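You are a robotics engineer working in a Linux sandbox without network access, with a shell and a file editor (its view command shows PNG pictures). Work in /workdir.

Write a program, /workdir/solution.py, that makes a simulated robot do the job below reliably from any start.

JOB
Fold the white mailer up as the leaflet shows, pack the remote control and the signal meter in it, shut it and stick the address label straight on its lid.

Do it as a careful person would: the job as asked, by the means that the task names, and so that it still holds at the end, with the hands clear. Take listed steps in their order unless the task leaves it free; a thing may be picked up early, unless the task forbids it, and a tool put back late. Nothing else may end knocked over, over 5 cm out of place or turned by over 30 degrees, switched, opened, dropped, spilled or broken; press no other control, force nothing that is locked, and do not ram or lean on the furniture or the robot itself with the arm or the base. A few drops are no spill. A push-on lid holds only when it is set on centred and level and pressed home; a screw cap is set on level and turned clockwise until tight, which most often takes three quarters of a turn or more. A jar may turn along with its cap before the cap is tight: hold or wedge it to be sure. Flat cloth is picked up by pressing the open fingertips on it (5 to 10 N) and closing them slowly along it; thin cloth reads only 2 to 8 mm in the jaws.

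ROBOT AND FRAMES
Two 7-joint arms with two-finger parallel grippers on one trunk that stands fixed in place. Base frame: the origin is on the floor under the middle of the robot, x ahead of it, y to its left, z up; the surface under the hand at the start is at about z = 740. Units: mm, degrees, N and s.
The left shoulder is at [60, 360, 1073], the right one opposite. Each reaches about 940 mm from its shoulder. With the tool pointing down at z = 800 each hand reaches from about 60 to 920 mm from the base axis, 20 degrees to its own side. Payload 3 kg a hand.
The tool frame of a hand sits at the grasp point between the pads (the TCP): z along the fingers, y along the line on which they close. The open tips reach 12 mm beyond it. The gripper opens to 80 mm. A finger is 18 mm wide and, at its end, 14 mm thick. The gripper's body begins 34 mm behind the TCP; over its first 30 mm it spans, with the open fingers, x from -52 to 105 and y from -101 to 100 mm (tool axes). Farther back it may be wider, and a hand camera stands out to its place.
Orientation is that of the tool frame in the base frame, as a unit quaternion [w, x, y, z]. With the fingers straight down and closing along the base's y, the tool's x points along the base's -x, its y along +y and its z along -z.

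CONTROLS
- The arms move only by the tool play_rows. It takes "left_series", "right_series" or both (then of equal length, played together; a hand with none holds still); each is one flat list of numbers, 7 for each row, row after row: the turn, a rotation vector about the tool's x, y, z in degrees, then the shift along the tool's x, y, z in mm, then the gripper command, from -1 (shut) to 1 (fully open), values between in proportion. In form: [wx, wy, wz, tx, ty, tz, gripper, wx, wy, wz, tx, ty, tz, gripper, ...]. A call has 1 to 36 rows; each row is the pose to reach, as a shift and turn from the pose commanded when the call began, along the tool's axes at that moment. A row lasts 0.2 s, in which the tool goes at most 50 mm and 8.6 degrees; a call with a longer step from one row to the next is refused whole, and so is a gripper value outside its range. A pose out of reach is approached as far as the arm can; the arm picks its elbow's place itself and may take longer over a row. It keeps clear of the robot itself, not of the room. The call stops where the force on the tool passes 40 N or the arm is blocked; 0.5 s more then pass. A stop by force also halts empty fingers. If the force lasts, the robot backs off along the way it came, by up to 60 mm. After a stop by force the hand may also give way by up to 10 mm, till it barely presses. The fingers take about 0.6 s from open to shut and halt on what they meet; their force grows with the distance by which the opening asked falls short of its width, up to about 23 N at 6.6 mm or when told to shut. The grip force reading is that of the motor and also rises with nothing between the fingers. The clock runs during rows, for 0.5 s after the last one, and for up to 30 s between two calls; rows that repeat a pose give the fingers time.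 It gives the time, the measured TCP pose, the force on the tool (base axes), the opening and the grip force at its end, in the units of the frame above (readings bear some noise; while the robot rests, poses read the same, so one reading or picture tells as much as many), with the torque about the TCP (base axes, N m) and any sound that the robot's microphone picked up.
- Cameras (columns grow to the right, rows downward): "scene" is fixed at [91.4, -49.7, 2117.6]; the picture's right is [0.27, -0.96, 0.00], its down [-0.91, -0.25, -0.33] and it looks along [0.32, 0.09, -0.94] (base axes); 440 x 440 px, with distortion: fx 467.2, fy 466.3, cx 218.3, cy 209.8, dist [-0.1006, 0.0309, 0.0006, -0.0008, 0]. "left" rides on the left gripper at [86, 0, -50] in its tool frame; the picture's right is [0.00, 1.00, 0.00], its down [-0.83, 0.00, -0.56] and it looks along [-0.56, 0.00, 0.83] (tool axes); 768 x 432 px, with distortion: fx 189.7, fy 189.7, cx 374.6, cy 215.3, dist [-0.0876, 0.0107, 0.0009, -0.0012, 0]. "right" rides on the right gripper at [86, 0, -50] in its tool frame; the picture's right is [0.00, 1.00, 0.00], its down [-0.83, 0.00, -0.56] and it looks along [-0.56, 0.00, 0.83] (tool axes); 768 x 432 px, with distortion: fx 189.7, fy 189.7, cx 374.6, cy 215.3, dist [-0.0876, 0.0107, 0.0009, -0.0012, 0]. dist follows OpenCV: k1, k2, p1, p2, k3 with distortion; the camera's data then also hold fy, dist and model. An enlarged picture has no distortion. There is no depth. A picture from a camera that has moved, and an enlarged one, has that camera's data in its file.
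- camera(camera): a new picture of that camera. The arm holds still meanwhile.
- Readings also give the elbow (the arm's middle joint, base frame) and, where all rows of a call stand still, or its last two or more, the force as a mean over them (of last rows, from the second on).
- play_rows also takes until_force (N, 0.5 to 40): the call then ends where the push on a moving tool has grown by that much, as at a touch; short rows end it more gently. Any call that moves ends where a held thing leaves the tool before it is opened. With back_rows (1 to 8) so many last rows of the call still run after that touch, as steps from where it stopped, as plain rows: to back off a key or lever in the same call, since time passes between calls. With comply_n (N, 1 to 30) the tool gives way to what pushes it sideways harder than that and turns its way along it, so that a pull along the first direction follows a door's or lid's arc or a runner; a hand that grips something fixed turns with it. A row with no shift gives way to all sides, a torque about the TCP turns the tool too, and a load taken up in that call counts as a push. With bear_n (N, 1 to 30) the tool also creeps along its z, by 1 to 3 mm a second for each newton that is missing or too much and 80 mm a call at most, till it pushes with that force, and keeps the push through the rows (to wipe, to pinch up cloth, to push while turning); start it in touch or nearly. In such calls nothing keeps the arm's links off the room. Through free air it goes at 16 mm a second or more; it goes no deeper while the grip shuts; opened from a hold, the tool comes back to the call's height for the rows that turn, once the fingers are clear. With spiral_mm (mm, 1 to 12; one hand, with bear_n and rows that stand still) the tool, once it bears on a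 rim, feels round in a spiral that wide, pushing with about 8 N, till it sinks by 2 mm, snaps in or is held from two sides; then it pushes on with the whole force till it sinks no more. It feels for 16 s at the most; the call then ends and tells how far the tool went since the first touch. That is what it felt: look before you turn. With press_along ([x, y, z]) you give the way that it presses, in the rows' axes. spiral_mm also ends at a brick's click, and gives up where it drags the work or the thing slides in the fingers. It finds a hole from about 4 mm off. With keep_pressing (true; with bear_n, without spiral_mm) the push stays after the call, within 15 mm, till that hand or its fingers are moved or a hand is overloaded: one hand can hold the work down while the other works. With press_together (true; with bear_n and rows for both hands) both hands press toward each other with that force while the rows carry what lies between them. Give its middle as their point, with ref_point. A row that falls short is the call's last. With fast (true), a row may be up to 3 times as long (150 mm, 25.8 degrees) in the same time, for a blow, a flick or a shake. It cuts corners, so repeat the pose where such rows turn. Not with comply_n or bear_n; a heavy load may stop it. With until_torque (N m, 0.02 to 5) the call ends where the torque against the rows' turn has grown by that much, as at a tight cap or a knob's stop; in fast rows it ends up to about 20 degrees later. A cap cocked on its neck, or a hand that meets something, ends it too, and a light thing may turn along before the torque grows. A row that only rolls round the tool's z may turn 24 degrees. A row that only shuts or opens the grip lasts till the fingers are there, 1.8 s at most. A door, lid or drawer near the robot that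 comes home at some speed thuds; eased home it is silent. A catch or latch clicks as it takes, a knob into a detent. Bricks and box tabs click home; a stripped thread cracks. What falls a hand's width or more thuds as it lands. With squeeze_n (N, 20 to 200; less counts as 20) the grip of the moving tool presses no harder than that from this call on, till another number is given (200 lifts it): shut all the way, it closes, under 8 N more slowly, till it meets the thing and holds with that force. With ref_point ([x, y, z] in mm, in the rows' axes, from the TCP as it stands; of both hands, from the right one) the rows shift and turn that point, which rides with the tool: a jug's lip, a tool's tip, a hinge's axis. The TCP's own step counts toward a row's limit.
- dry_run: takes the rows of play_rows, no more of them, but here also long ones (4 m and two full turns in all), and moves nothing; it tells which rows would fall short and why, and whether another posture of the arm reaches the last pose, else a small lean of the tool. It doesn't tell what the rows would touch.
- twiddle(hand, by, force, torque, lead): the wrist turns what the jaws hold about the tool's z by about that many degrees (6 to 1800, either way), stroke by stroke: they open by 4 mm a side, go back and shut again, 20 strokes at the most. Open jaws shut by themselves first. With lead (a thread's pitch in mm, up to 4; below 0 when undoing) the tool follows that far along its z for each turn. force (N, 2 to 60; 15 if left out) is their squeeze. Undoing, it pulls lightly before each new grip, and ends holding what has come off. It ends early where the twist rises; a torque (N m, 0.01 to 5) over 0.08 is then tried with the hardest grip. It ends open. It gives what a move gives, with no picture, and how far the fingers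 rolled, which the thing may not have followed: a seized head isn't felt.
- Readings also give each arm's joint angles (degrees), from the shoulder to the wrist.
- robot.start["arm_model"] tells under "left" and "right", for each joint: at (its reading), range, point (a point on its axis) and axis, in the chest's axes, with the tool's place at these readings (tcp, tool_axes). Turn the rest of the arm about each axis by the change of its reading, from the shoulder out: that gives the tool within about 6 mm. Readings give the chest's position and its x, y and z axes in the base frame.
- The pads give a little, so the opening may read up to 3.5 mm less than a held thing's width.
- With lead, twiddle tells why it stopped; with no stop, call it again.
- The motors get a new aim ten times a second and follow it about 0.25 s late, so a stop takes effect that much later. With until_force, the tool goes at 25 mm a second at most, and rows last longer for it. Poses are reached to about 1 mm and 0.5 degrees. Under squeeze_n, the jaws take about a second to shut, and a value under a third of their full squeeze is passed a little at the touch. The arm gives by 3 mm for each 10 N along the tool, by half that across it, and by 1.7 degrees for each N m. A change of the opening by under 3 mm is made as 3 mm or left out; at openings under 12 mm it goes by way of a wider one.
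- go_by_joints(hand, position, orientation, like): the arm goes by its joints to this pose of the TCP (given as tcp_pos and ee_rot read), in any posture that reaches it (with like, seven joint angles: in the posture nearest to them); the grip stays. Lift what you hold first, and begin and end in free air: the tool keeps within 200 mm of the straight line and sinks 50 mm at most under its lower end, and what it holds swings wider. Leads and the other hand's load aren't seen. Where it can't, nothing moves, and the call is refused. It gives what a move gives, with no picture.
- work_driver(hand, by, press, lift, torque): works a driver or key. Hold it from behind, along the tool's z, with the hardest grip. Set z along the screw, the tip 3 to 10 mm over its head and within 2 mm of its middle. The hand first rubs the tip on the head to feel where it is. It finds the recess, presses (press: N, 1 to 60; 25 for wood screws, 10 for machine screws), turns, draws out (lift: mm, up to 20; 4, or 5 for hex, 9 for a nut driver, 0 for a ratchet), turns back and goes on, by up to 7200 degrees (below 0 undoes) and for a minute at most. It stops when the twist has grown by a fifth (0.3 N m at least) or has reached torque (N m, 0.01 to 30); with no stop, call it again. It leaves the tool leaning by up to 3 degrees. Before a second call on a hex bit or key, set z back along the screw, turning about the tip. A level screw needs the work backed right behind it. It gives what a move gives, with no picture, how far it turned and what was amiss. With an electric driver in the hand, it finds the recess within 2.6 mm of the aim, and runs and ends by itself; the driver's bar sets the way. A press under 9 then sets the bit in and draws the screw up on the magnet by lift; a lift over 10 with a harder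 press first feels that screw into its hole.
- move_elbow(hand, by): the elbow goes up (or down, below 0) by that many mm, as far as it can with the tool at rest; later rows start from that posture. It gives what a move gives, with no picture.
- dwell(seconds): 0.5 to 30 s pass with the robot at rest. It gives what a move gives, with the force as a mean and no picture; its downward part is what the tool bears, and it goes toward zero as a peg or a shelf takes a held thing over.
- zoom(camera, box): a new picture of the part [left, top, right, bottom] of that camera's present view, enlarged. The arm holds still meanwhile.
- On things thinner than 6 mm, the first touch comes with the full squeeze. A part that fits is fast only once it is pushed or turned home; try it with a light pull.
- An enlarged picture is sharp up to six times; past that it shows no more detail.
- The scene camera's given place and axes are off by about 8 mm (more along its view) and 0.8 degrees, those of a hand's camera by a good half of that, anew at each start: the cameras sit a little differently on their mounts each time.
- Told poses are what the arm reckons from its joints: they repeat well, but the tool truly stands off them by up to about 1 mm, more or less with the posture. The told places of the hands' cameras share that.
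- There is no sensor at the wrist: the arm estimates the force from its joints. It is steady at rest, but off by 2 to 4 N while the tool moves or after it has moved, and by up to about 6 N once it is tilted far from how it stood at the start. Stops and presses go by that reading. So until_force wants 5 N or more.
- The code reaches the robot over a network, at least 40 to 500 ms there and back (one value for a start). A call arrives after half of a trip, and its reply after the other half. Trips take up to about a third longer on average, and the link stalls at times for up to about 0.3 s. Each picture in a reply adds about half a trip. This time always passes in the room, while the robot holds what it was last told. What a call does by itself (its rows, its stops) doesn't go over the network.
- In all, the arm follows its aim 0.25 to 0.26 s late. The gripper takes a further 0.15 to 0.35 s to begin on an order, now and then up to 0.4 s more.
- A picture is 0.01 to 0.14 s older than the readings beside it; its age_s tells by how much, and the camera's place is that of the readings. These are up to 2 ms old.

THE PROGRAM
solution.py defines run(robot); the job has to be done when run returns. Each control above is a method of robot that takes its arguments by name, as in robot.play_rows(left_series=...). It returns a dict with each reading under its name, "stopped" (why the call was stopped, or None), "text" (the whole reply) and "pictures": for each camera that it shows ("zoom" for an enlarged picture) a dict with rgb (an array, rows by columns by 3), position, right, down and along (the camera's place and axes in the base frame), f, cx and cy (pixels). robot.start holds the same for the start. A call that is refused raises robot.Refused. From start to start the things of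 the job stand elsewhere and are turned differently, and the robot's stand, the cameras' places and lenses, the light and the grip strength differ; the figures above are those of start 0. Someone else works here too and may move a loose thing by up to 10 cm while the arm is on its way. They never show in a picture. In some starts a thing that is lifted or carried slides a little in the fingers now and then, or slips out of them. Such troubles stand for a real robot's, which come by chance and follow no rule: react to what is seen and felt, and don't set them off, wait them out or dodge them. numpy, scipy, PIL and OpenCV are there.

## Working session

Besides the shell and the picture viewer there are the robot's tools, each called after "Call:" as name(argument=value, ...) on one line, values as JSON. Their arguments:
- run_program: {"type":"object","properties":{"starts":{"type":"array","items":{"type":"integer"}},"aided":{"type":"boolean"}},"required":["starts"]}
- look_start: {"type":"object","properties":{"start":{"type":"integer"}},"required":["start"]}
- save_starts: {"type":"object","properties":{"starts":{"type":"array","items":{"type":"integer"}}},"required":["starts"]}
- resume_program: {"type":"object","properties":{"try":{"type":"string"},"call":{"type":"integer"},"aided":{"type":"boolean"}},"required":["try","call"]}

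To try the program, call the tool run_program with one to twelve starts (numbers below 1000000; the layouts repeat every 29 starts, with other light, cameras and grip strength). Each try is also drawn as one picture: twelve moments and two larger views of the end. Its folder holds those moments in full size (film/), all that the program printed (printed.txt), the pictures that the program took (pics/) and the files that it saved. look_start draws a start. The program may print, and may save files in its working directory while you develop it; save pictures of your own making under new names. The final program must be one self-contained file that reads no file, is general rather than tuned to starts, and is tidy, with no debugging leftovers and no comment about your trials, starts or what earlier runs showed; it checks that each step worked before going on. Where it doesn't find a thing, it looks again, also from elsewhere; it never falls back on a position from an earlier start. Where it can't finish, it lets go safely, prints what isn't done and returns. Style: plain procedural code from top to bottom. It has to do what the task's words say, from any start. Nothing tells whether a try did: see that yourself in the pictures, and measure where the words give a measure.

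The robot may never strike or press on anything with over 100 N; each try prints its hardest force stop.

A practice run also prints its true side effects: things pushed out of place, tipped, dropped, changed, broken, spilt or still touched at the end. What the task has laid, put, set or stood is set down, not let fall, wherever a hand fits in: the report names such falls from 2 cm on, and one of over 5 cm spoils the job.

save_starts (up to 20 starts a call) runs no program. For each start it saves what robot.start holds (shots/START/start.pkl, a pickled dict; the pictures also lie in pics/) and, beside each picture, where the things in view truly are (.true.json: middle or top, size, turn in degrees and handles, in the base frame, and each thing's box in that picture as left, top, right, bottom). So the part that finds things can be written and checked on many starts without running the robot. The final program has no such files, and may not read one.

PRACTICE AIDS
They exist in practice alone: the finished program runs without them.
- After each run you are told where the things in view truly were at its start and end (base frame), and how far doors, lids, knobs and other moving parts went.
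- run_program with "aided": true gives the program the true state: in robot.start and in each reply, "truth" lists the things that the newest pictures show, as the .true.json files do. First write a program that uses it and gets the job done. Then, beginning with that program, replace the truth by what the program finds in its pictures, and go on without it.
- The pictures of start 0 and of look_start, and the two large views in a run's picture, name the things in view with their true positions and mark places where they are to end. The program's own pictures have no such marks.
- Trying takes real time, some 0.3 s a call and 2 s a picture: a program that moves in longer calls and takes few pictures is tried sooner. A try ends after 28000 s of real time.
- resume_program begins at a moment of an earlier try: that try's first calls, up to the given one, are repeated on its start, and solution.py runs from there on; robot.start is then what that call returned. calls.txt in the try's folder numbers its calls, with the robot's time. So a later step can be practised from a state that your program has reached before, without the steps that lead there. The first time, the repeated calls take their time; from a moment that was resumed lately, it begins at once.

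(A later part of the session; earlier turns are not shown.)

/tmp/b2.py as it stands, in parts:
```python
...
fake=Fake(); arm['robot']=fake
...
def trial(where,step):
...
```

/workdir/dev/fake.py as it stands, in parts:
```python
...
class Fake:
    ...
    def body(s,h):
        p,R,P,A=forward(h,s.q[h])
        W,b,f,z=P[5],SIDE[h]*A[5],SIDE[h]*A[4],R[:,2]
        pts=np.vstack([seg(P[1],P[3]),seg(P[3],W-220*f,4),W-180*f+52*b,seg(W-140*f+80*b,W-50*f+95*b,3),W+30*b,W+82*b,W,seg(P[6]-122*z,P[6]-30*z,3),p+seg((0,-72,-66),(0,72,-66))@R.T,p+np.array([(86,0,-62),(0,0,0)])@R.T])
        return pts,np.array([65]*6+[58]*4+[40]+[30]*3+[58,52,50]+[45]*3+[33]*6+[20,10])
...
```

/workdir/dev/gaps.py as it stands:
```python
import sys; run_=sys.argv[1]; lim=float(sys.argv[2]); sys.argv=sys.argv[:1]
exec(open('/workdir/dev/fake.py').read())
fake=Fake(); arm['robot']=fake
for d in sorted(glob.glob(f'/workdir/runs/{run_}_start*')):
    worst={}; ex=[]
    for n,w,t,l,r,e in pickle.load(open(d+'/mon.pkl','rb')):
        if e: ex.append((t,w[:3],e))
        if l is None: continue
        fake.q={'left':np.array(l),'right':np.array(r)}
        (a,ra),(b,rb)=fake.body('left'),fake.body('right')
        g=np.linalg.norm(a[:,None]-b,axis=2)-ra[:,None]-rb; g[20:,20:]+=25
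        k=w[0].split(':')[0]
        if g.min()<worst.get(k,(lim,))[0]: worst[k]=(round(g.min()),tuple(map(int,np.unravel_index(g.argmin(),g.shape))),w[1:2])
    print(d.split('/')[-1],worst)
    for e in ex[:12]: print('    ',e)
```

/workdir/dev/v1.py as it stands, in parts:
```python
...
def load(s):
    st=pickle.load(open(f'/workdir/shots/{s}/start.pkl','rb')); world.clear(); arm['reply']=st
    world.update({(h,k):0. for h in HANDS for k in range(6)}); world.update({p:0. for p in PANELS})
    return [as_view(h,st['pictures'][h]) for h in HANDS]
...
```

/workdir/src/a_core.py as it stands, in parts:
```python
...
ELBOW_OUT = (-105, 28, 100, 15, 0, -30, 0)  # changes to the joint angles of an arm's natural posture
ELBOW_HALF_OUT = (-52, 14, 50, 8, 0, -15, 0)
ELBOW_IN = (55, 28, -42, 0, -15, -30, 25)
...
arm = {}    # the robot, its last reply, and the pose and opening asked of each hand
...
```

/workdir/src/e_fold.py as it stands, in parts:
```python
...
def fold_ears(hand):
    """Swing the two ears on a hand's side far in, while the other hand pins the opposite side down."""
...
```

Call:
run_program(starts=[200,204,211,225])

```text
start 200: the program ran to its end; ended at 1289 s after 656 calls; force stops 1, the hardest at 40 N; side effects: none; picture: runs/141_start200/film.png
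truly, at the start (base frame, mm): white mailer middle [448.0, 74.0, 741.0], turned 135.0 degrees; remote control middle [331.0, 466.0, 748.0], turned -35.0 degrees; white mailer inside top [445.0, 72.0, 743.0], turned 135.0 degrees; signal meter middle [471.0, 260.0, 748.0], turned -35.0 degrees; address label middle [602.0, -282.0, 815.0], turned -87.0 degrees; white mailer left inner wall middle [582.0, -60.0, 741.0], turned to -0.0 degrees (shut 90.0, open 0.0); white mailer left wall top middle [560.0, -38.0, 741.0], turned to -0.0 degrees (shut 90.0, open 0.0); white mailer left back ear middle [473.0, -63.0, 741.0], turned to 0.0 degrees (shut 90.0, open 0.0); white mailer left outer wall middle [536.0, -14.0, 741.0], turned to -0.0 degrees (shut 90.0, open 0.0); white mailer left lid wing middle [409.0, -114.0, 741.0], turned to 0.0 degrees (shut 90.0, open 0.0); label feeder middle [643.0, -279.0, 777.0], turned -87.0 degrees; white mailer left front ear middle [585.0, 49.0, 741.0], turned to -0.0 degrees (shut 90.0, open 0.0); white mailer right front ear middle [423.0, 212.0, 741.0], turned to -0.0 degrees (shut 90.0, open 0.0); white mailer back wall middle [390.0, 17.0, 741.0], turned to -0.0 degrees (shut 90.0, open 0.0); white mailer right inner wall middle [314.0, 209.0, 741.0], turned to -0.0 degrees (shut 90.0, open 0.0); white mailer right wall top middle [336.0, 187.0, 741.0], turned to -0.0 degrees (shut 90.0, open 0.0)
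truly, at the end (base frame, mm): signal meter middle [430.0, 24.0, 767.0], turned -1.0 degrees; address label middle [455.0, 19.0, 800.0], turned 0.0 degrees; white mailer lid middle [432.0, 20.0, 798.0], turned to 91.5 degrees (shut 90.0, open 0.0); white mailer back wall middle [432.0, 71.0, 771.0], turned to 91.2 degrees (shut 90.0, open 0.0); white mailer right wall top middle [525.0, 20.0, 800.0], turned to 93.1 degrees (shut 90.0, open 0.0); white mailer front wall middle [432.0, -32.0, 771.0], turned to 89.3 degrees (shut 90.0, open 0.0); white mailer tuck flap middle [432.0, -29.0, 770.0], turned to 88.1 degrees (shut 90.0, open 0.0); white mailer right back ear middle [525.0, 48.0, 769.0], turned to 89.5 degrees (shut 90.0, open 0.0); white mailer right front ear middle [525.0, -10.0, 770.0], turned to 89.4 degrees (shut 90.0, open 0.0); white mailer right lid wing middle [517.0, 21.0, 777.0], turned to 90.6 degrees (shut 90.0, open 0.0); white mailer right inner wall middle [521.0, 20.0, 771.0], turned to 86.2 degrees (shut 90.0, open 0.0); white mailer left wall top middle [340.0, 20.0, 800.0], turned to 93.6 degrees (shut 90.0, open 0.0); white mailer right outer wall middle [528.0, 20.0, 771.0], turned to 89.5 degrees (shut 90.0, open 0.0); white mailer left lid wing middle [348.0, 21.0, 777.0], turned to 89.7 degrees (shut 90.0, open 0.0); white mailer left front ear middle [340.0, -9.0, 770.0], turned to 89.4 degrees (shut 90.0, open 0.0); white mailer left inner wall middle [343.0, 20.0, 771.0], turned to 85.7 degrees (shut 90.0, open 0.0)
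truly, parts that move: white mailer left inner wall turns from 90 (shut) to 0 (open) degrees: -0 at the start, -0 to 109.8 on the way, 85.7 at the end; white mailer left wall top turns from 90 (shut) to 0 (open) degrees: -0 at the start, -0.4 to 98.3 on the way, 93.6 at the end; white mailer left back ear turns from 90 (shut) to 0 (open) degrees: 0 at the start, -49.6 to 147.6 on the way, 89.5 at the end; white mailer left outer wall turns from 90 (shut) to 0 (open) degrees: -0 at the start, -0.1 to 90.4 on the way, 89.5 at the end; white mailer left lid wing turns from 90 (shut) to 0 (open) degrees: 0 at the start, 0 to 151.8 on the way, 89.7 at the end; white mailer left front ear turns from 90 (shut) to 0 (open) degrees: -0 at the start, -34.9 to 143.9 on the way, 89.4 at the end; white mailer right front ear turns from 90 (shut) to 0 (open) degrees: -0 at the start, -34.9 to 143.8 on the way, 89.4 at the end; white mailer back wall turns from 90 (shut) to 0 (open) degrees: -0 at the start, -0 to 152.9 on the way, 91.2 at the end
['achieve:1895', 'raise_front_wall:1265', 'pry_up:1236'] 148.9
left [300.1, 30.3, 797.0] [131.4, 42.6, -69.6, 151.1, 105.4, 49.7, -124.0] [-37.0, 131.8, 1285.8]
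right [420.8, -30.0, 757.7] [61.4, 29.9, -14.0, 133.4, 96.8, 18.1, -124.6] [186.1, -170.1, 1307.0]
box [394.  -5. -99.]
Trouble: a flap slipped off the finger
['achieve:1895', '<lambda>:1929', 'pack:1578'] 917.7
left [348.1, 394.7, 803.0] [123.2, -2.9, -138.3, 173.2, -27.7, 4.8, -32.5] [148.0, 394.8, 1386.0]
right [510.0, -340.1, 999.3] [10.3, -3.1, -7.9, 131.0, 0.2, 67.1, 2.3] [126.0, -360.1, 1393.0]
box [432.  53. -81.]
Trouble: the remote caught on the rim
The mailer is folded, packed, shut and labelled.

start 204: the program ran to its end; ended at 1391 s after 620 calls; force stops 0; side effects: none; picture: runs/141_start204/film.png
truly, at the start (base frame, mm): white mailer middle [376.0, -50.0, 741.0], turned -88.0 degrees; remote control middle [443.0, 286.0, 748.0], turned -112.0 degrees; white mailer inside top [380.0, -50.0, 743.0], turned -88.0 degrees; signal meter middle [667.0, 296.0, 748.0], turned -174.0 degrees; address label middle [560.0, -399.0, 815.0], turned -82.0 degrees; label feeder middle [601.0, -393.0, 777.0], turned -82.0 degrees; white mailer right lid wing middle [540.0, -151.0, 741.0], turned to 0.0 degrees (shut 90.0, open 0.0); white mailer left inner wall middle [371.0, 141.0, 741.0], turned to -0.0 degrees (shut 90.0, open 0.0); white mailer right back ear middle [459.0, -162.0, 741.0], turned to 0.0 degrees (shut 90.0, open 0.0); white mailer left wall top middle [372.0, 109.0, 741.0], turned to -0.0 degrees (shut 90.0, open 0.0); white mailer left back ear middle [453.0, 67.0, 741.0], turned to 0.0 degrees (shut 90.0, open 0.0); white mailer right inner wall middle [381.0, -240.0, 741.0], turned to -0.0 degrees (shut 90.0, open 0.0); white mailer left lid wing middle [534.0, 61.0, 741.0], turned to 0.0 degrees (shut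 90.0, open 0.0); white mailer right wall top middle [380.0, -208.0, 741.0], turned to -0.0 degrees (shut 90.0, open 0.0); white mailer left outer wall middle [373.0, 76.0, 741.0], turned to -0.0 degrees (shut 90.0, open 0.0); white mailer right outer wall middle [380.0, -175.0, 741.0], turned to -0.0 degrees (shut 90.0, open 0.0)
truly, at the end (base frame, mm): signal meter middle [450.0, 8.0, 767.0], turned 0.0 degrees; address label middle [469.0, 6.0, 800.0], turned 0.0 degrees; white mailer lid middle [447.0, 7.0, 798.0], turned to 91.5 degrees (shut 90.0, open 0.0); white mailer back wall middle [447.0, 58.0, 771.0], turned to 91.1 degrees (shut 90.0, open 0.0); white mailer right wall top middle [540.0, 7.0, 800.0], turned to 92.7 degrees (shut 90.0, open 0.0); white mailer front wall middle [447.0, -45.0, 771.0], turned to 89.3 degrees (shut 90.0, open 0.0); white mailer tuck flap middle [447.0, -42.0, 770.0], turned to 88.0 degrees (shut 90.0, open 0.0); white mailer right lid wing middle [532.0, 8.0, 777.0], turned to 89.7 degrees (shut 90.0, open 0.0); white mailer right inner wall middle [536.0, 7.0, 772.0], turned to 86.6 degrees (shut 90.0, open 0.0); white mailer right outer wall middle [543.0, 7.0, 771.0], turned to 89.5 degrees (shut 90.0, open 0.0); white mailer left wall top middle [354.0, 7.0, 800.0], turned to 93.6 degrees (shut 90.0, open 0.0); white mailer left front ear middle [354.0, -22.0, 770.0], turned to 89.4 degrees (shut 90.0, open 0.0); white mailer left lid wing middle [362.0, 8.0, 777.0], turned to 89.6 degrees (shut 90.0, open 0.0); white mailer left inner wall middle [358.0, 7.0, 771.0], turned to 85.7 degrees (shut 90.0, open 0.0); white mailer left outer wall middle [351.0, 7.0, 771.0], turned to 89.5 degrees (shut 90.0, open 0.0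); leaflet middle [790.0, -65.0, 873.0], turned -85.0 degrees
truly, parts that move: white mailer right lid wing turns from 90 (shut) to 0 (open) degrees: 0 at the start, 0 to 151.8 on the way, 89.7 at the end; white mailer left inner wall turns from 90 (shut) to 0 (open) degrees: -0 at the start, -0 to 110 on the way, 85.7 at the end; white mailer right back ear turns from 90 (shut) to 0 (open) degrees: 0 at the start, -41 to 147.8 on the way, 89.5 at the end; white mailer left wall top turns from 90 (shut) to 0 (open) degrees: -0 at the start, -0.4 to 98.2 on the way, 93.6 at the end; white mailer left back ear turns from 90 (shut) to 0 (open) degrees: 0 at the start, -41 to 147.5 on the way, 89.5 at the end; white mailer right inner wall turns from 90 (shut) to 0 (open) degrees: -0 at the start, -0 to 113.9 on the way, 86.6 at the end; white mailer left lid wing turns from 90 (shut) to 0 (open) degrees: 0 at the start, 0 to 151.7 on the way, 89.6 at the end; white mailer right wall top turns from 90 (shut) to 0 (open) degrees: -0 at the start, -0.4 to 93 on the way, 92.7 at the end
['achieve:1895', 'raise_front_wall:1265', 'pry_up:1236'] 98.2
left [293.8, -5.3, 800.8] [107.6, 23.1, -42.9, 145.9, 102.3, 23.5, -118.7] [59.1, 171.9, 1339.9]
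right [425.1, -46.7, 757.5] [72.4, 31.8, -28.4, 134.8, 93.9, 28.6, -129.6] [165.9, -155.0, 1303.9]
box [395. -26. -90.]
Trouble: a flap slipped off the finger
['achieve:1895', 'raise_front_wall:1265', 'pry_up:1236'] 152.9
left [293.3, -6.2, 798.0] [107.4, 23.7, -42.5, 145.6, 102.5, 23.6, -118.9] [58.0, 168.9, 1338.1]
right [424.3, -48.1, 757.4] [50.1, 28.2, -6.2, 135.0, 87.7, 18.3, -129.9] [209.0, -196.1, 1312.9]
box [394. -27. -90.]
Trouble: a flap slipped off the finger
The mailer is folded, packed, shut and labelled.

start 211: the program ran to its end; ended at 985 s after 509 calls; force stops 0; side effects: none; picture: runs/141_start211/film.png
truly, at the start (base frame, mm): white mailer middle [366.0, -142.0, 741.0], turned -89.0 degrees; remote control middle [603.0, 197.0, 748.0], turned 171.0 degrees; white mailer inside top [370.0, -142.0, 743.0], turned -89.0 degrees; signal meter middle [340.0, 211.0, 748.0], turned -119.0 degrees; address label middle [622.0, -359.0, 815.0], turned -86.0 degrees; label feeder middle [663.0, -356.0, 777.0], turned -86.0 degrees; leaflet middle [824.0, -17.0, 873.0], turned -90.0 degrees; white mailer right lid wing middle [528.0, -245.0, 741.0], turned to 0.0 degrees (shut 90.0, open 0.0); white mailer left lid wing middle [524.0, -33.0, 741.0], turned to 0.0 degrees (shut 90.0, open 0.0); white mailer right back ear middle [447.0, -255.0, 741.0], turned to 0.0 degrees (shut 90.0, open 0.0); white mailer tuck flap middle [602.0, -137.0, 741.0], turned to -0.0 degrees (shut 90.0, open 0.0); white mailer lid middle [526.0, -139.0, 741.0], turned to -0.0 degrees (shut 90.0, open 0.0); white mailer left back ear middle [443.0, -25.0, 741.0], turned to 0.0 degrees (shut 90.0, open 0.0); white mailer back wall middle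 [447.0, -140.0, 741.0], turned to -0.0 degrees (shut 90.0, open 0.0); white mailer right wall top middle [369.0, -300.0, 741.0], turned to -0.0 degrees (shut 90.0, open 0.0); white mailer right inner wall middle [369.0, -332.0, 741.0], turned to -0.0 degrees (shut 90.0, open 0.0)
truly, at the end (base frame, mm): white mailer middle [449.0, 9.0, 741.0], turned -91.0 degrees; remote control middle [452.0, 11.0, 751.0], turned 89.0 degrees; white mailer inside top [453.0, 9.0, 743.0], turned -91.0 degrees; signal meter middle [301.0, 415.0, 748.0], turned -118.0 degrees; address label middle [622.0, -359.0, 815.0], turned -86.0 degrees; white mailer right lid wing middle [546.0, -77.0, 831.0], turned to 89.3 degrees (shut 90.0, open 0.0); white mailer left lid wing middle [548.0, 92.0, 831.0], turned to 89.3 degrees (shut 90.0, open 0.0); white mailer tuck flap middle [606.0, 7.0, 844.0], turned to 65.9 degrees (shut 90.0, open 0.0); white mailer left wall top middle [450.0, 101.0, 800.0], turned to 92.7 degrees (shut 90.0, open 0.0); white mailer right wall top middle [448.0, -84.0, 800.0], turned to 91.9 degrees (shut 90.0, open 0.0); white mailer lid middle [551.0, 7.0, 809.0], turned to -79.1 degrees (shut 90.0, open 0.0); white mailer left back ear middle [480.0, 101.0, 770.0], turned to 89.4 degrees (shut 90.0, open 0.0); white mailer left outer wall middle [450.0, 105.0, 771.0], turned to 89.5 degrees (shut 90.0, open 0.0); white mailer right outer wall middle [448.0, -87.0, 771.0], turned to 89.5 degrees (shut 90.0, open 0.0); white mailer left inner wall middle [450.0, 98.0, 772.0], turned to 86.6 degrees (shut 90.0, open 0.0); white mailer right inner wall middle [448.0, -80.0, 772.0], turned to 87.4 degrees (shut 90.0, open 0.0)
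truly, parts that move: white mailer right lid wing turns from 90 (shut) to 0 (open) degrees: 0 at the start, 0 to 150.8 on the way, 89.3 at the end; white mailer left lid wing turns from 90 (shut) to 0 (open) degrees: 0 at the start, 0 to 150.8 on the way, 89.3 at the end; white mailer right back ear turns from 90 (shut) to 0 (open) degrees: 0 at the start, -46.1 to 147.7 on the way, 89.4 at the end; white mailer tuck flap turns from 90 (shut) to 0 (open) degrees: -0 at the start, -0 to 113.4 on the way, 65.9 at the end; white mailer lid turns from 90 (shut) to 0 (open) degrees: -0 at the start, -140 to -0 on the way, -79.1 at the end; white mailer left back ear turns from 90 (shut) to 0 (open) degrees: 0 at the start, -46.4 to 148.3 on the way, 89.4 at the end; white mailer back wall turns from 90 (shut) to 0 (open) degrees: -0 at the start, -0 to 151.4 on the way, 89.3 at the end; white mailer right wall top turns from 90 (shut) to 0 (open) degrees: -0 at the start, -0.4 to 93.4 on the way, 91.9 at the end
['achieve:1895', '<lambda>:1929', 'pack:1568', 'pick_up:1494'] 874.2
left [362.0, 407.5, 768.7] [0.6, 13.6, 0.5, 167.2, 36.9, -0.5, -156.0] [214.1, 357.9, 1361.0]
right [510.3, -340.3, 999.6] [7.7, -3.1, -5.3, 131.0, 0.3, 67.0, 2.4] [125.2, -358.9, 1393.0]
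box [450.   8. -91.]
Trouble: a finger came down on something by the meter
['achieve:1895', '<lambda>:1929', 'pack:1568', 'pick_up:1496'] 904.4
left [343.7, 424.4, 808.2] [81.0, -2.1, -100.1, 173.7, -20.0, 6.3, -118.4] [136.0, 398.9, 1388.0]
right [510.1, -340.3, 999.1] [6.7, -3.1, -4.3, 131.0, 0.3, 67.0, 2.1] [125.0, -358.9, 1393.0]
box [450.   8. -91.]
Trouble: the meter was not between the fingers
['achieve:1895', '<lambda>:1929', 'pack:1564', 'sight_item:1467', 'bring_hands:775', 'travel:282'] 924.2
left [510.0, 720.1, 999.1] [-24.6, 16.0, -12.4, 106.8, -5.9, 69.7, -34.3] [201.9, 445.1, 1353.9]
right [275.9, 66.6, 1019.5] [56.6, -8.9, 6.4, 137.1, 1.8, 50.5, 14.0] [69.9, -328.2, 1398.0]
box [450.   9. -91.]
Trouble: the right arm found no way
['achieve:1895', '<lambda>:1929', 'pack:1564', 'sight_item:1467', 'bring_hands:775', 'travel:282'] 940.8
left [510.5, 719.9, 999.2] [-23.6, 15.9, -13.4, 107.1, -5.7, 69.3, -34.5] [202.0, 443.0, 1355.1]
right [276.0, 67.1, 1019.9] [57.3, -8.8, 5.5, 137.1, 2.2, 50.5, 13.8] [71.3, -328.0, 1397.9]
box [450.   9. -91.]
Trouble: the right arm found no way
['achieve:1895', '<lambda>:1929', 'pack:1564', 'sight_item:1467', 'bring_hands:775', 'travel:282'] 958.2
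left [510.3, 718.8, 999.1] [-22.9, 16.2, -14.1, 106.7, -5.3, 69.9, -34.5] [204.1, 443.0, 1353.8]
right [275.5, 66.5, 1020.1] [57.1, -9.1, 5.8, 137.4, 2.2, 50.2, 13.7] [69.9, -328.9, 1398.2]
box [450.   8. -91.]
Trouble: the right arm found no way
['achieve:1895', '<lambda>:1929', 'pack:1564', 'sight_item:1467', 'bring_hands:775', 'travel:282'] 975.8
left [511.6, 718.2, 999.7] [-25.4, 16.1, -11.2, 106.6, -6.3, 70.0, -33.8] [202.0, 446.1, 1354.1]
right [275.6, 66.1, 1020.0] [61.4, -8.9, 1.5, 137.1, 1.2, 50.6, 14.8] [74.0, -330.0, 1398.1]
box [450.   9. -91.]
Trouble: the right arm found no way
['run:1958', 'fill_box:1929', 'achieve:1901'] 983.2
left [539.2, 143.6, 999.6] [9.3, 8.6, 13.6, 116.6, 4.0, 68.8, 21.4] [182.0, 319.9, 1372.9]
right [539.1, -126.6, 1000.0] [22.2, 9.4, 1.9, 115.3, 6.2, 69.1, 21.1] [181.9, -307.0, 1371.0]
box [450.   9. -91.]
Trouble: packing the meter failed
Not done: packing it, shutting it, labelling it

start 225: the program ran to its end; ended at 1234 s after 597 calls; force stops 2, the hardest at 40 N; side effects: none; picture: runs/141_start225/film.png
truly, at the start (base frame, mm): white mailer middle [451.0, -65.0, 741.0], turned -82.0 degrees; remote control middle [557.0, 352.0, 748.0], turned -95.0 degrees; white mailer inside top [455.0, -64.0, 743.0], turned -82.0 degrees; signal meter middle [555.0, 186.0, 748.0], turned -90.0 degrees; address label middle [482.0, -362.0, 815.0], turned -114.0 degrees; white mailer right lid wing middle [625.0, -148.0, 741.0], turned to 0.0 degrees (shut 90.0, open 0.0); white mailer right back ear middle [545.0, -168.0, 741.0], turned to 0.0 degrees (shut 90.0, open 0.0); leaflet middle [816.0, -57.0, 873.0], turned -95.0 degrees; label feeder middle [519.0, -379.0, 777.0], turned -114.0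 degrees; white mailer right inner wall middle [477.0, -253.0, 741.0], turned to 0.0 degrees (shut 90.0, open 0.0); white mailer right wall top middle [472.0, -222.0, 741.0], turned to 0.0 degrees (shut 90.0, open 0.0); white mailer right outer wall middle [468.0, -189.0, 741.0], turned to -0.0 degrees (shut 90.0, open 0.0); white mailer lid middle [610.0, -43.0, 741.0], turned to -0.0 degrees (shut 90.0, open 0.0); white mailer back wall middle [532.0, -54.0, 741.0], turned to -0.0 degrees (shut 90.0, open 0.0); white mailer tuck flap middle [685.0, -33.0, 741.0], turned to -0.0 degrees (shut 90.0, open 0.0); white mailer left lid wing middle [596.0, 62.0, 741.0], turned to 0.0 degrees (shut 90.0, open 0.0)
truly, at the end (base frame, mm): signal meter middle [450.0, 17.0, 767.0], turned 1.0 degrees; address label middle [470.0, 11.0, 800.0], turned -1.0 degrees; white mailer lid middle [447.0, 12.0, 798.0], turned to 91.5 degrees (shut 90.0, open 0.0); white mailer back wall middle [448.0, 62.0, 771.0], turned to 91.1 degrees (shut 90.0, open 0.0); white mailer right wall top middle [540.0, 10.0, 800.0], turned to 92.6 degrees (shut 90.0, open 0.0); white mailer front wall middle [446.0, -40.0, 771.0], turned to 89.3 degrees (shut 90.0, open 0.0); white mailer tuck flap middle [447.0, -37.0, 770.0], turned to 88.1 degrees (shut 90.0, open 0.0); white mailer right lid wing middle [532.0, 12.0, 777.0], turned to 89.7 degrees (shut 90.0, open 0.0); white mailer right inner wall middle [536.0, 10.0, 772.0], turned to 86.7 degrees (shut 90.0, open 0.0); white mailer left wall top middle [354.0, 13.0, 800.0], turned to 93.7 degrees (shut 90.0, open 0.0); white mailer right outer wall middle [543.0, 10.0, 771.0], turned to 89.5 degrees (shut 90.0, open 0.0); white mailer left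 lid wing middle [363.0, 14.0, 777.0], turned to 89.6 degrees (shut 90.0, open 0.0); white mailer left front ear middle [354.0, -16.0, 770.0], turned to 89.4 degrees (shut 90.0, open 0.0); white mailer left inner wall middle [358.0, 13.0, 771.0], turned to 85.6 degrees (shut 90.0, open 0.0); white mailer left outer wall middle [351.0, 13.0, 771.0], turned to 89.5 degrees (shut 90.0, open 0.0); label feeder middle [519.0, -379.0, 777.0], turned -114.0 degrees
truly, parts that move: white mailer right lid wing turns from 90 (shut) to 0 (open) degrees: 0 at the start, 0 to 152.4 on the way, 89.7 at the end; white mailer right back ear turns from 90 (shut) to 0 (open) degrees: 0 at the start, -47.2 to 147.9 on the way, 89.5 at the end; white mailer right inner wall turns from 90 (shut) to 0 (open) degrees: 0 at the start, 0 to 111.6 on the way, 86.7 at the end; white mailer right wall top turns from 90 (shut) to 0 (open) degrees: 0 at the start, -0.4 to 93 on the way, 92.6 at the end; white mailer right outer wall turns from 90 (shut) to 0 (open) degrees: -0 at the start, -0 to 90.5 on the way, 89.5 at the end; white mailer lid turns from 90 (shut) to 0 (open) degrees: -0 at the start, -140 to 91.5 on the way, 91.5 at the end; white mailer back wall turns from 90 (shut) to 0 (open) degrees: -0 at the start, -0 to 151.6 on the way, 91.1 at the end; white mailer tuck flap turns from 90 (shut) to 0 (open) degrees: -0 at the start, -0 to 112.8 on the way, 88.1 at the end
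['achieve:1895', 'raise_front_wall:1265', 'pry_up:1236'] 93.6
left [336.3, 1.9, 797.1] [129.8, 53.4, -70.2, 145.0, 108.2, 55.3, -111.9] [-53.0, 103.0, 1239.0]
right [464.8, -39.7, 757.9] [5.7, 35.3, 31.7, 135.9, 34.5, 1.9, -93.8] [294.0, -292.9, 1290.1]
box [434. -19. -90.]
Trouble: a flap slipped off the finger
The mailer is folded, packed, shut and labelled.
```

```bash
cd /workdir && cp /tmp/final_140.py solution.py; python dev/gaps.py 141 15 | cut -c1-330; cat > dev/mon.py <<'EOF'
import sys,pickle,glob
d,t0,t1=sys.argv[1],float(sys.argv[2]),float(sys.argv[3]); last=0
for k,(n,w,t,l,r,e) in enumerate(pickle.load(open(f'/workdir/runs/{d}/mon.pkl','rb'))):
    last=t or last
    if t0<=last<=t1: print(t,n[0],'>'.join(w[-3:]),l and [round(x) for x in l],r and [round(x) for x in r],*[x[:110] for x in e])
EOF
python dev/mon.py 141_start200 880 925
```

```text
141_start200 {'raise_front_wall': (-2, (15, 14), ['pry_up:1229']), 'recover': (-7, (15, 14), ['recover:1879']), 'look': (3, (15, 15), ['bring_hands:766']), 'fold_ears': (-3, (15, 15), ['edge_on:200'])}
     (149.9, ['recover:1974', 'recover:1879', 'let_go:1871'], ['left hand out of reach, approached as far as the arm can row 2 (row 2: the arm would meet the other arm; short by 4.0 mm and 0.0 degrees)'])
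     (151.3, ['recover:1974', 'recover:1879', 'let_go:1871'], ['right hand out of reach, approached as far as the arm can row 4 (row 4: the arm would meet the other arm; short by 4.0 mm and 0.0 degrees)'])
     (152.8, ['recover:1974', 'recover:1879', 'let_go:1871'], ['left hand out of reach, approached as far as the arm can row 4 (row 4: the arm would meet the other arm; short by 15.0 mm and 0.0 degrees)'])
     (153.6, ['look:818', 'bring_hands:766', 'rise:750'], ['left hand out of reach, approached as far as the arm can row 1 (row 1: the arm would meet the other arm; short by 37.0 mm and 0.0 degrees)'])
     (154.6, ['look:818', 'bring_hands:766', 'rise:750'], ['right hand out of reach, approached as far as the arm can row 2 (row 2: the arm would meet the other arm; short by 26.0 mm and 0.0 degrees)'])
     (905.4, ['pack:1568', 'pick_up:1492'], ['left hand out of reach, approached as far as the arm can row 2 (row 2: joint 4 at its end (1 is at the shoulder); short by 7.0 mm and 0.0 degrees)'])
     (912.3, ['pack:1568', 'pick_up:1498', 'carry:1503'], ["left hand out of reach, approached as far as the arm can row 2 (row 2: the arm would meet the robot's body; short by 4.0 mm and 0.0 degrees)"])
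     (913.1, ['pack:1571', 'carry:1503'], ["left hand out of reach, approached as far as the arm can row 1 (row 1: the arm would meet the robot's body; short by 20.0 mm and 0.0 degrees)"])
     (914.7, ['pack:1574', 'carry:1503'], ["left hand out of reach, approached as far as the arm can row 2 (row 2: the arm would meet the robot's body; short by 18.0 mm and 3.0 degrees)"])
     (916.3, ['pack:1575', 'carry:1503'], ["left hand out of reach, approached as far as the arm can row 3 (row 3: the arm would meet the robot's body; short by 10.0 mm and 1.0 degrees)"])
     (918.6, ['recover:1974', 'recover:1879', 'let_go:1866'], ['left hand out of reach, approached as far as the arm can row 1 (row 1: joint 4 at its end (1 is at the shoulder); short by 15.0 mm and 0.0 degrees)'])
     (919.5, ['recover:1974', 'recover:1879', 'let_go:1867'], ["left hand out of reach, approached as far as the arm can row 1 (row 1: the arm would meet the robot's body; short by 19.0 mm and 2.0 degrees)"])
141_start204 {'raise_front_wall': (-3, (15, 20), ['hold_down:1212']), 'recover': (6, (12, 9), ['recover:1879']), 'crease_tuck': (-3, (15, 14), ['sweep_over:1254']), 'fold_ears': (0, (15, 15), ['edge_on:200'])}
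     (99.5, ['recover:1974', 'recover:1879', 'let_go:1871'], ['left hand out of reach, approached as far as the arm can row 2 (row 2: the arm would meet the other arm; short by 8.0 mm and 0.0 degrees)'])
     (154.2, ['recover:1974', 'recover:1879', 'let_go:1871'], ['left hand out of reach, approached as far as the arm can row 2 (row 2: the arm would meet the other arm; short by 5.0 mm and 0.0 degrees)'])
141_start211 {'raise_front_wall': (3, (15, 15), ['pry_up:1229']), 'fold_ears': (2, (15, 15), ['wait:193'])}
     (900.5, ['pack:1568', 'pick_up:1492'], ['left hand out of reach, approached as far as the arm can row 3 (row 3: joint 4 at its end (1 is at the shoulder); short by 5.0 mm and 0.0 degrees)'])
     (901.7, ['pack:1568', 'pick_up:1493'], ["left hand out of reach, approached as far as the arm can row 2 (row 2: the arm would meet the robot's body; short by 6.0 mm and 0.0 degrees)"])
     (None, ['pack:1564', 'sight_item:1467', 'bring_hands:775'], ['refused it found no way there; nothing moved'])
     (None, ['pack:1564', 'sight_item:1467', 'bring_hands:775'], ['refused it found no way there; nothing moved'])
     (None, ['pack:1564', 'sight_item:1467', 'bring_hands:775'], ['refused it found no way there; nothing moved'])
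     (None, ['pack:1564', 'sight_item:1467', 'bring_hands:775'], ['refused it found no way there; nothing moved'])
     (None, ['pack:1564', 'sight_item:1467', 'bring_hands:775'], ['refused it found no way there; nothing moved'])
     (None, ['pack:1564', 'sight_item:1467', 'bring_hands:775'], ['refused it found no way there; nothing moved'])
     (None, ['pack:1564', 'sight_item:1467', 'bring_hands:775'], ['refused it found no way there; nothing moved'])
     (None, ['pack:1564', 'sight_item:1467', 'bring_hands:775'], ['refused it found no way there; nothing moved'])
     (None, ['pack:1564', 'sight_item:1467', 'bring_hands:775'], ['refused it found no way there; nothing moved'])
     (None, ['pack:1564', 'sight_item:1467', 'bring_hands:775'], ['refused it found no way there; nothing moved'])
141_start225 {'raise_front_wall': (2, (15, 15), ['pry_up:1232']), 'recover': (7, (19, 15), ['recover:1879']), 'crease_tuck': (6, (15, 15), ['sweep_over:1254']), 'fold_ears': (1, (15, 15), ['wait:193'])}
     (94.9, ['recover:1974', 'recover:1879', 'let_go:1871'], ['left hand out of reach, approached as far as the arm can row 3 (row 3: the arm would meet the other arm; short by 10.0 mm and 0.0 degrees)'])
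881.1 p roll_side:1409>seat_tab:1441 [42, 6, -11, 153, 3, 21, 37] [-6, 31, 39, 145, -29, 4, -42]
883.3 p roll_side:1410 [42, 6, -11, 153, 4, 21, 37] [-32, 23, 68, 148, -20, 16, -47]
884.3 p look:818>bring_hands:766>rise:750 [42, 6, -11, 153, 4, 21, 37] [-57, 23, 96, 148, -16, 26, -47]
885.6 p look:818>bring_hands:766>rise:750 [41, -10, -11, 152, -3, 38, 42] [-57, 23, 96, 148, -16, 26, -47]
887.1 g bring_hands:771>travel:274>by_joints:258 [24, 1, -7, 126, 5, 68, 15] [-57, 23, 96, 148, -16, 26, -47]
890.5 g bring_hands:775>travel:274>by_joints:258 [24, 1, -7, 126, 5, 67, 15] [26, 11, 5, 114, 7, 69, 28]
892.4 p look:818>bring_hands:776 [24, 1, -7, 126, 5, 67, 15] [26, 10, 5, 114, 7, 69, 28]
896.2 g bring_hands:771>travel:274>by_joints:258 [-15, -38, -7, 173, -6, 45, -56] [26, 10, 5, 114, 7, 69, 28]
898.4 g bring_hands:775>travel:274>by_joints:258 [-15, -38, -7, 173, -6, 45, -56] [10, -3, -8, 131, 0, 67, 2]
900.4 p pack:1564>sight_item:1467>bring_hands:776 [-15, -38, -7, 173, -6, 45, -56] [10, -3, -8, 131, 0, 67, 2]
903.3 p pack:1568>pick_up:1483 [13, -6, -41, 174, -21, 12, -42] [10, -3, -8, 131, 0, 67, 2]
905.4 p pack:1568>pick_up:1492 [43, -2, -70, 174, -18, 7, -44] [10, -3, -8, 131, 0, 67, 2] left hand out of reach, approached as far as the arm can row 2 (row 2: joint 4 at its end (1 is at the shoulde
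908.9 p pack:1568>pick_up:1493 [119, -19, -161, 161, -86, 6, 8] [10, -3, -8, 131, 0, 67, 2]
911.1 p pack:1568>pick_up:1495>jaws:188 [119, -19, -161, 161, -86, 6, 8] [10, -3, -8, 131, 0, 67, 2]
912.3 p pack:1568>pick_up:1498>carry:1503 [105, -10, -144, 169, -61, 7, -14] [10, -3, -8, 131, 0, 67, 2] left hand out of reach, approached as far as the arm can row 2 (row 2: the arm would meet the robot's body; sh
913.1 p pack:1571>carry:1503 [105, -10, -144, 168, -61, 7, -14] [10, -3, -8, 131, 0, 67, 2] left hand out of reach, approached as far as the arm can row 1 (row 1: the arm would meet the robot's body; sh
914.7 p pack:1574>carry:1503 [119, -6, -149, 172, -40, 5, -30] [10, -3, -8, 131, 0, 67, 2] left hand out of reach, approached as far as the arm can row 2 (row 2: the arm would meet the robot's body; sh
916.3 p pack:1575>carry:1503 [121, -2, -136, 174, -24, 5, -37] [10, -3, -8, 131, 0, 67, 2] left hand out of reach, approached as far as the arm can row 3 (row 3: the arm would meet the robot's body; sh
917.7 p pack:1576 [123, -3, -138, 173, -28, 5, -32] [10, -3, -8, 131, 0, 67, 2]
918.6 p recover:1974>recover:1879>let_go:1866 [120, -2, -132, 174, -19, 5, -38] [10, -3, -8, 131, 0, 67, 2] left hand out of reach, approached as far as the arm can row 1 (row 1: joint 4 at its end (1 is at the shoulde
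919.5 p recover:1879>let_go:1867>set_down:1510 [120, -2, -132, 174, -19, 5, -38] [10, -3, -8, 131, 0, 67, 2] left hand out of reach, approached as far as the arm can row 1 (row 1: the arm would meet the robot's body; sh
920.5 p recover:1879>let_go:1867>set_down:1511 [120, -2, -132, 174, -19, 5, -38] [10, -3, -8, 131, 0, 67, 2] left hand out of reach, approached as far as the arm can row 2 (row 2: the arm would meet the robot's body; sh
922.3 p let_go:1867>set_down:1513>jaws:188 [120, -2, -132, 174, -19, 5, -38] [10, -3, -8, 131, 0, 67, 2]
923.2 p recover:1879>let_go:1867>set_down:1514 [119, -1, -131, 174, -17, 5, -40] [10, -3, -8, 131, 0, 67, 2] left hand out of reach, approached as far as the arm can row 1 (row 1: joint 4 at its end (1 is at the shoulde
924.4 p recover:1879>let_go:1871>lift_off:229 [110, -1, -121, 174, -14, 5, -42] [10, -3, -8, 131, 0, 67, 2] left hand out of reach, approached as far as the arm can row 1 (row 1: joint 4 at its end (1 is at the shoulde
```

```bash
cd /workdir && python dev/mon.py 141_start225 60 175 | cut -c1-170 | awk 'NR%1==0' | grep -v edge_on | head -60; cat > /tmp/b4.py <<'EOF'
__name__='x'
exec(open('/tmp/b2.py').read())
_b=bring_hands
extra=()
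def bring_hands(poses,*elbows):
    if not elbows and arm.get('ready'): elbows=tuple((h,e) for h,e in zip(poses,extra))
    arm['ready']=True
    _b(poses,*elbows)
def gap2(s):
    (a,ra),(b,rb)=s.body('left'),s.body('right')
    d=np.linalg.norm(a[:,None]-b,axis=2)-ra[:,None]-rb; d[20:,20:]=999
    return d.min(),tuple(map(int,np.unravel_index(d.argmin(),d.shape))),s.q['left'].round(),s.q['right'].round()
Fake.gap=gap2
P={'n':(0,)*7,'h':ELBOW_HALF_OUT,'o':ELBOW_OUT,'i':ELBOW_IN}
for step,where in ((raise_front_wall,(434,-19,-90)),(raise_front_wall,(394,-5,-99)),(crease_tuck,(318,16,-90)),(lambda:fold_ears('right'),(446,16,-90))):
  out=[]
  for a in P:
   for b in P:
    extra=(P[a],P[b]); arm['ready']=False
    g=trial(where,step); k=int(np.argmin([x[0] for x in g])); out.append(f'{a}{b}={g[k][0]:.0f}'+('!' if fake.notes else ''))
  print(step.__name__,where,*out)
EOF
python /tmp/b4.py
```

```text
62.6 g bring_hands:771>travel:274>by_joints:258 [79, -10, -24, 162, 43, 12, -76] [15, 8, 7, 117, 5, 69, 19]
66.2 g bring_hands:775>travel:274>by_joints:258 [79, -10, -24, 162, 43, 12, -76] [5, 4, 28, 144, 41, 26, -93]
68.3 p raise_front_wall:1262>bring_hands:776 [79, -10, -24, 162, 43, 12, -76] [5, 4, 28, 144, 41, 26, -93]
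69.8 p raise_front_wall:1264>hold_down:1212 [79, -10, -24, 162, 43, 12, -76] [6, 28, 32, 138, 36, 7, -92]
71.1 p raise_front_wall:1264>hold_down:1212 [79, -10, -24, 162, 43, 12, -76] [6, 34, 32, 136, 35, 2, -94]
72.4 p raise_front_wall:1264>hold_down:1212 [79, -10, -24, 162, 43, 12, -76] [6, 35, 32, 136, 35, 2, -94]
74.2 p raise_front_wall:1264>hold_down:1213>bear:224 [79, -10, -24, 162, 43, 12, -76] [6, 35, 32, 136, 35, 2, -94]
75.5 p raise_front_wall:1264>hold_down:1214>bear:224 [79, -10, -24, 162, 43, 12, -76] [6, 35, 32, 136, 35, 2, -94]
77.2 p raise_front_wall:1265>pry_up:1229>feel_table:212 [88, 20, -25, 145, 102, 18, -124] [6, 35, 32, 136, 35, 2, -94]
79.5 p raise_front_wall:1265>pry_up:1229>feel_table:212 [113, 37, -49, 144, 112, 35, -123] [6, 35, 32, 136, 35, 2, -94]
81.5 p raise_front_wall:1265>pry_up:1229>feel_table:213 [114, 39, -50, 144, 113, 37, -123] [6, 35, 32, 136, 34, 2, -94]
82.3 p raise_front_wall:1265>pry_up:1229>feel_table:217 [115, 39, -50, 144, 112, 37, -122] [6, 35, 32, 136, 34, 2, -94]
83.6 p raise_front_wall:1265>pry_up:1232 [116, 40, -52, 143, 112, 38, -122] [6, 35, 32, 136, 34, 2, -94]
93.6 p raise_front_wall:1265>pry_up:1234 [130, 53, -70, 145, 108, 55, -112] [6, 35, 32, 136, 34, 2, -94]
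94.9 p recover:1879>let_go:1871>lift_off:229 [134, 50, -76, 147, 102, 55, -109] [6, 35, 32, 136, 34, 2, -94] left hand out of reach, approached as far as the arm can row 
99.4 p recover:1879>let_go:1871>lift_off:229 [134, 50, -76, 147, 102, 55, -109] [-48, 19, 82, 142, -1, 23, -58]
101.9 p recover:1879>let_go:1871>lift_off:229 [150, 48, -99, 149, 84, 60, -97] [-48, 19, 82, 142, -1, 23, -58]
104.9 g bring_hands:771>travel:274>by_joints:258 [150, 48, -100, 149, 84, 60, -97] [13, 9, 9, 116, 4, 69, 20]
109.8 g bring_hands:775>travel:274>by_joints:258 [23, 11, 2, 113, 6, 70, 22] [13, 9, 9, 116, 4, 69, 20]
112.0 p look:818>bring_hands:776 [23, 11, 2, 113, 6, 70, 22] [13, 9, 9, 116, 4, 69, 20]
117.1 g bring_hands:771>travel:274>by_joints:258 [90, -11, -37, 162, 34, 12, -71] [13, 9, 9, 116, 4, 69, 20]
120.6 g bring_hands:775>travel:274>by_joints:258 [90, -11, -37, 162, 34, 12, -71] [2, 5, 30, 143, 39, 26, -92]
122.9 p raise_front_wall:1262>bring_hands:776 [91, -11, -38, 162, 36, 11, -72] [2, 5, 30, 143, 39, 26, -92]
124.4 p raise_front_wall:1264>hold_down:1212 [91, -11, -38, 162, 36, 11, -72] [6, 29, 31, 137, 34, 7, -91]
125.8 p raise_front_wall:1264>hold_down:1212 [91, -11, -38, 162, 36, 11, -72] [6, 35, 31, 135, 33, 3, -92]
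127.1 p raise_front_wall:1264>hold_down:1212 [91, -11, -38, 162, 36, 11, -72] [6, 36, 31, 135, 33, 2, -92]
129.0 p raise_front_wall:1264>hold_down:1213>bear:224 [91, -11, -38, 162, 36, 11, -72] [6, 36, 31, 135, 33, 2, -92]
130.3 p raise_front_wall:1264>hold_down:1214>bear:224 [91, -11, -38, 162, 36, 11, -72] [6, 36, 31, 135, 33, 2, -92]
132.0 p raise_front_wall:1265>pry_up:1229>feel_table:212 [104, 25, -42, 145, 101, 25, -121] [6, 36, 31, 135, 33, 2, -92]
134.1 p raise_front_wall:1265>pry_up:1229>feel_table:212 [118, 42, -54, 144, 111, 40, -121] [6, 36, 31, 135, 33, 2, -92]
136.2 p raise_front_wall:1265>pry_up:1229>feel_table:213 [120, 45, -56, 144, 113, 44, -120] [6, 36, 31, 135, 33, 2, -92]
137.2 p raise_front_wall:1265>pry_up:1229>feel_table:217 [120, 45, -56, 144, 112, 43, -120] [6, 36, 31, 135, 33, 2, -92]
138.5 p raise_front_wall:1265>pry_up:1232 [123, 49, -59, 144, 113, 47, -118] [6, 36, 31, 135, 33, 2, -92]
145.4 p raise_front_wall:1265>pry_up:1234 [129, 54, -71, 145, 107, 56, -112] [6, 36, 31, 135, 33, 2, -92]
147.7 p raise_front_wall:1265>pry_up:1237 [129, 56, -63, 145, 116, 54, -114] [6, 36, 31, 135, 33, 2, -92]
149.0 p raise_front_wall:1266>lift_off:229 [129, 56, -64, 145, 116, 54, -114] [5, 34, 32, 136, 33, 3, -92]
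150.4 p raise_front_wall:1267>hold_down:1212 [129, 56, -64, 145, 116, 54, -114] [9, 35, 22, 121, 25, 17, -87]
151.7 p raise_front_wall:1267>hold_down:1212 [129, 56, -64, 145, 116, 54, -114] [9, 40, 22, 120, 25, 14, -88]
153.0 p raise_front_wall:1267>hold_down:1212 [129, 56, -64, 145, 116, 54, -114] [9, 41, 22, 119, 24, 14, -88]
154.9 p raise_front_wall:1267>hold_down:1213>bear:224 [129, 56, -64, 145, 116, 54, -114] [9, 41, 22, 119, 24, 14, -88]
156.2 p raise_front_wall:1267>hold_down:1214>bear:224 [129, 56, -64, 145, 116, 54, -114] [9, 41, 22, 119, 24, 13, -88]
162.5 p raise_front_wall:1268>sweep_over:1252 [122, 57, -68, 140, 109, 58, -114] [9, 41, 22, 119, 24, 13, -88]
172.8 d raise_front_wall:1268>sweep_over:1254>wait:193 [121, 58, -66, 140, 110, 58, -115] [9, 41, 22, 119, 24, 13, -88]
(np.float64(2.4843233565544267), (np.int64(15), np.int64(17)))
raise_front_wall (434, -19, -90) nn=-7 nh=-36 no=-23 ni=-6 hn=2 hh=1 ho=8 hi=3 on=2 oh=30 oo=60 oi=3 in=2 ih=-14 io=-6 ii=3
raise_front_wall (394, -5, -99) nn=-20 nh=-50 no=-14 ni=-20 hn=-58 hh=-62 ho=-9 hi=-58 on=7 oh=26 oo=68 oi=6 in=-16! ih=-36! io=1! ii=-16!
crease_tuck (318, 16, -90) nn=-9 nh=55 no=55 ni=-9 hn=-20 hh=58 ho=68 hi=-20 on=-16 oh=61 oo=68 oi=-16 in=-9 ih=55 io=55 ii=-9
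<lambda> (446, 16, -90) nn=12 nh=72 no=-3 ni=1 hn=70 hh=92 ho=45 hi=52 on=-56 oh=9 oo=-80 oi=-74 in=-47 ih=17 io=-67 ii=-62
```

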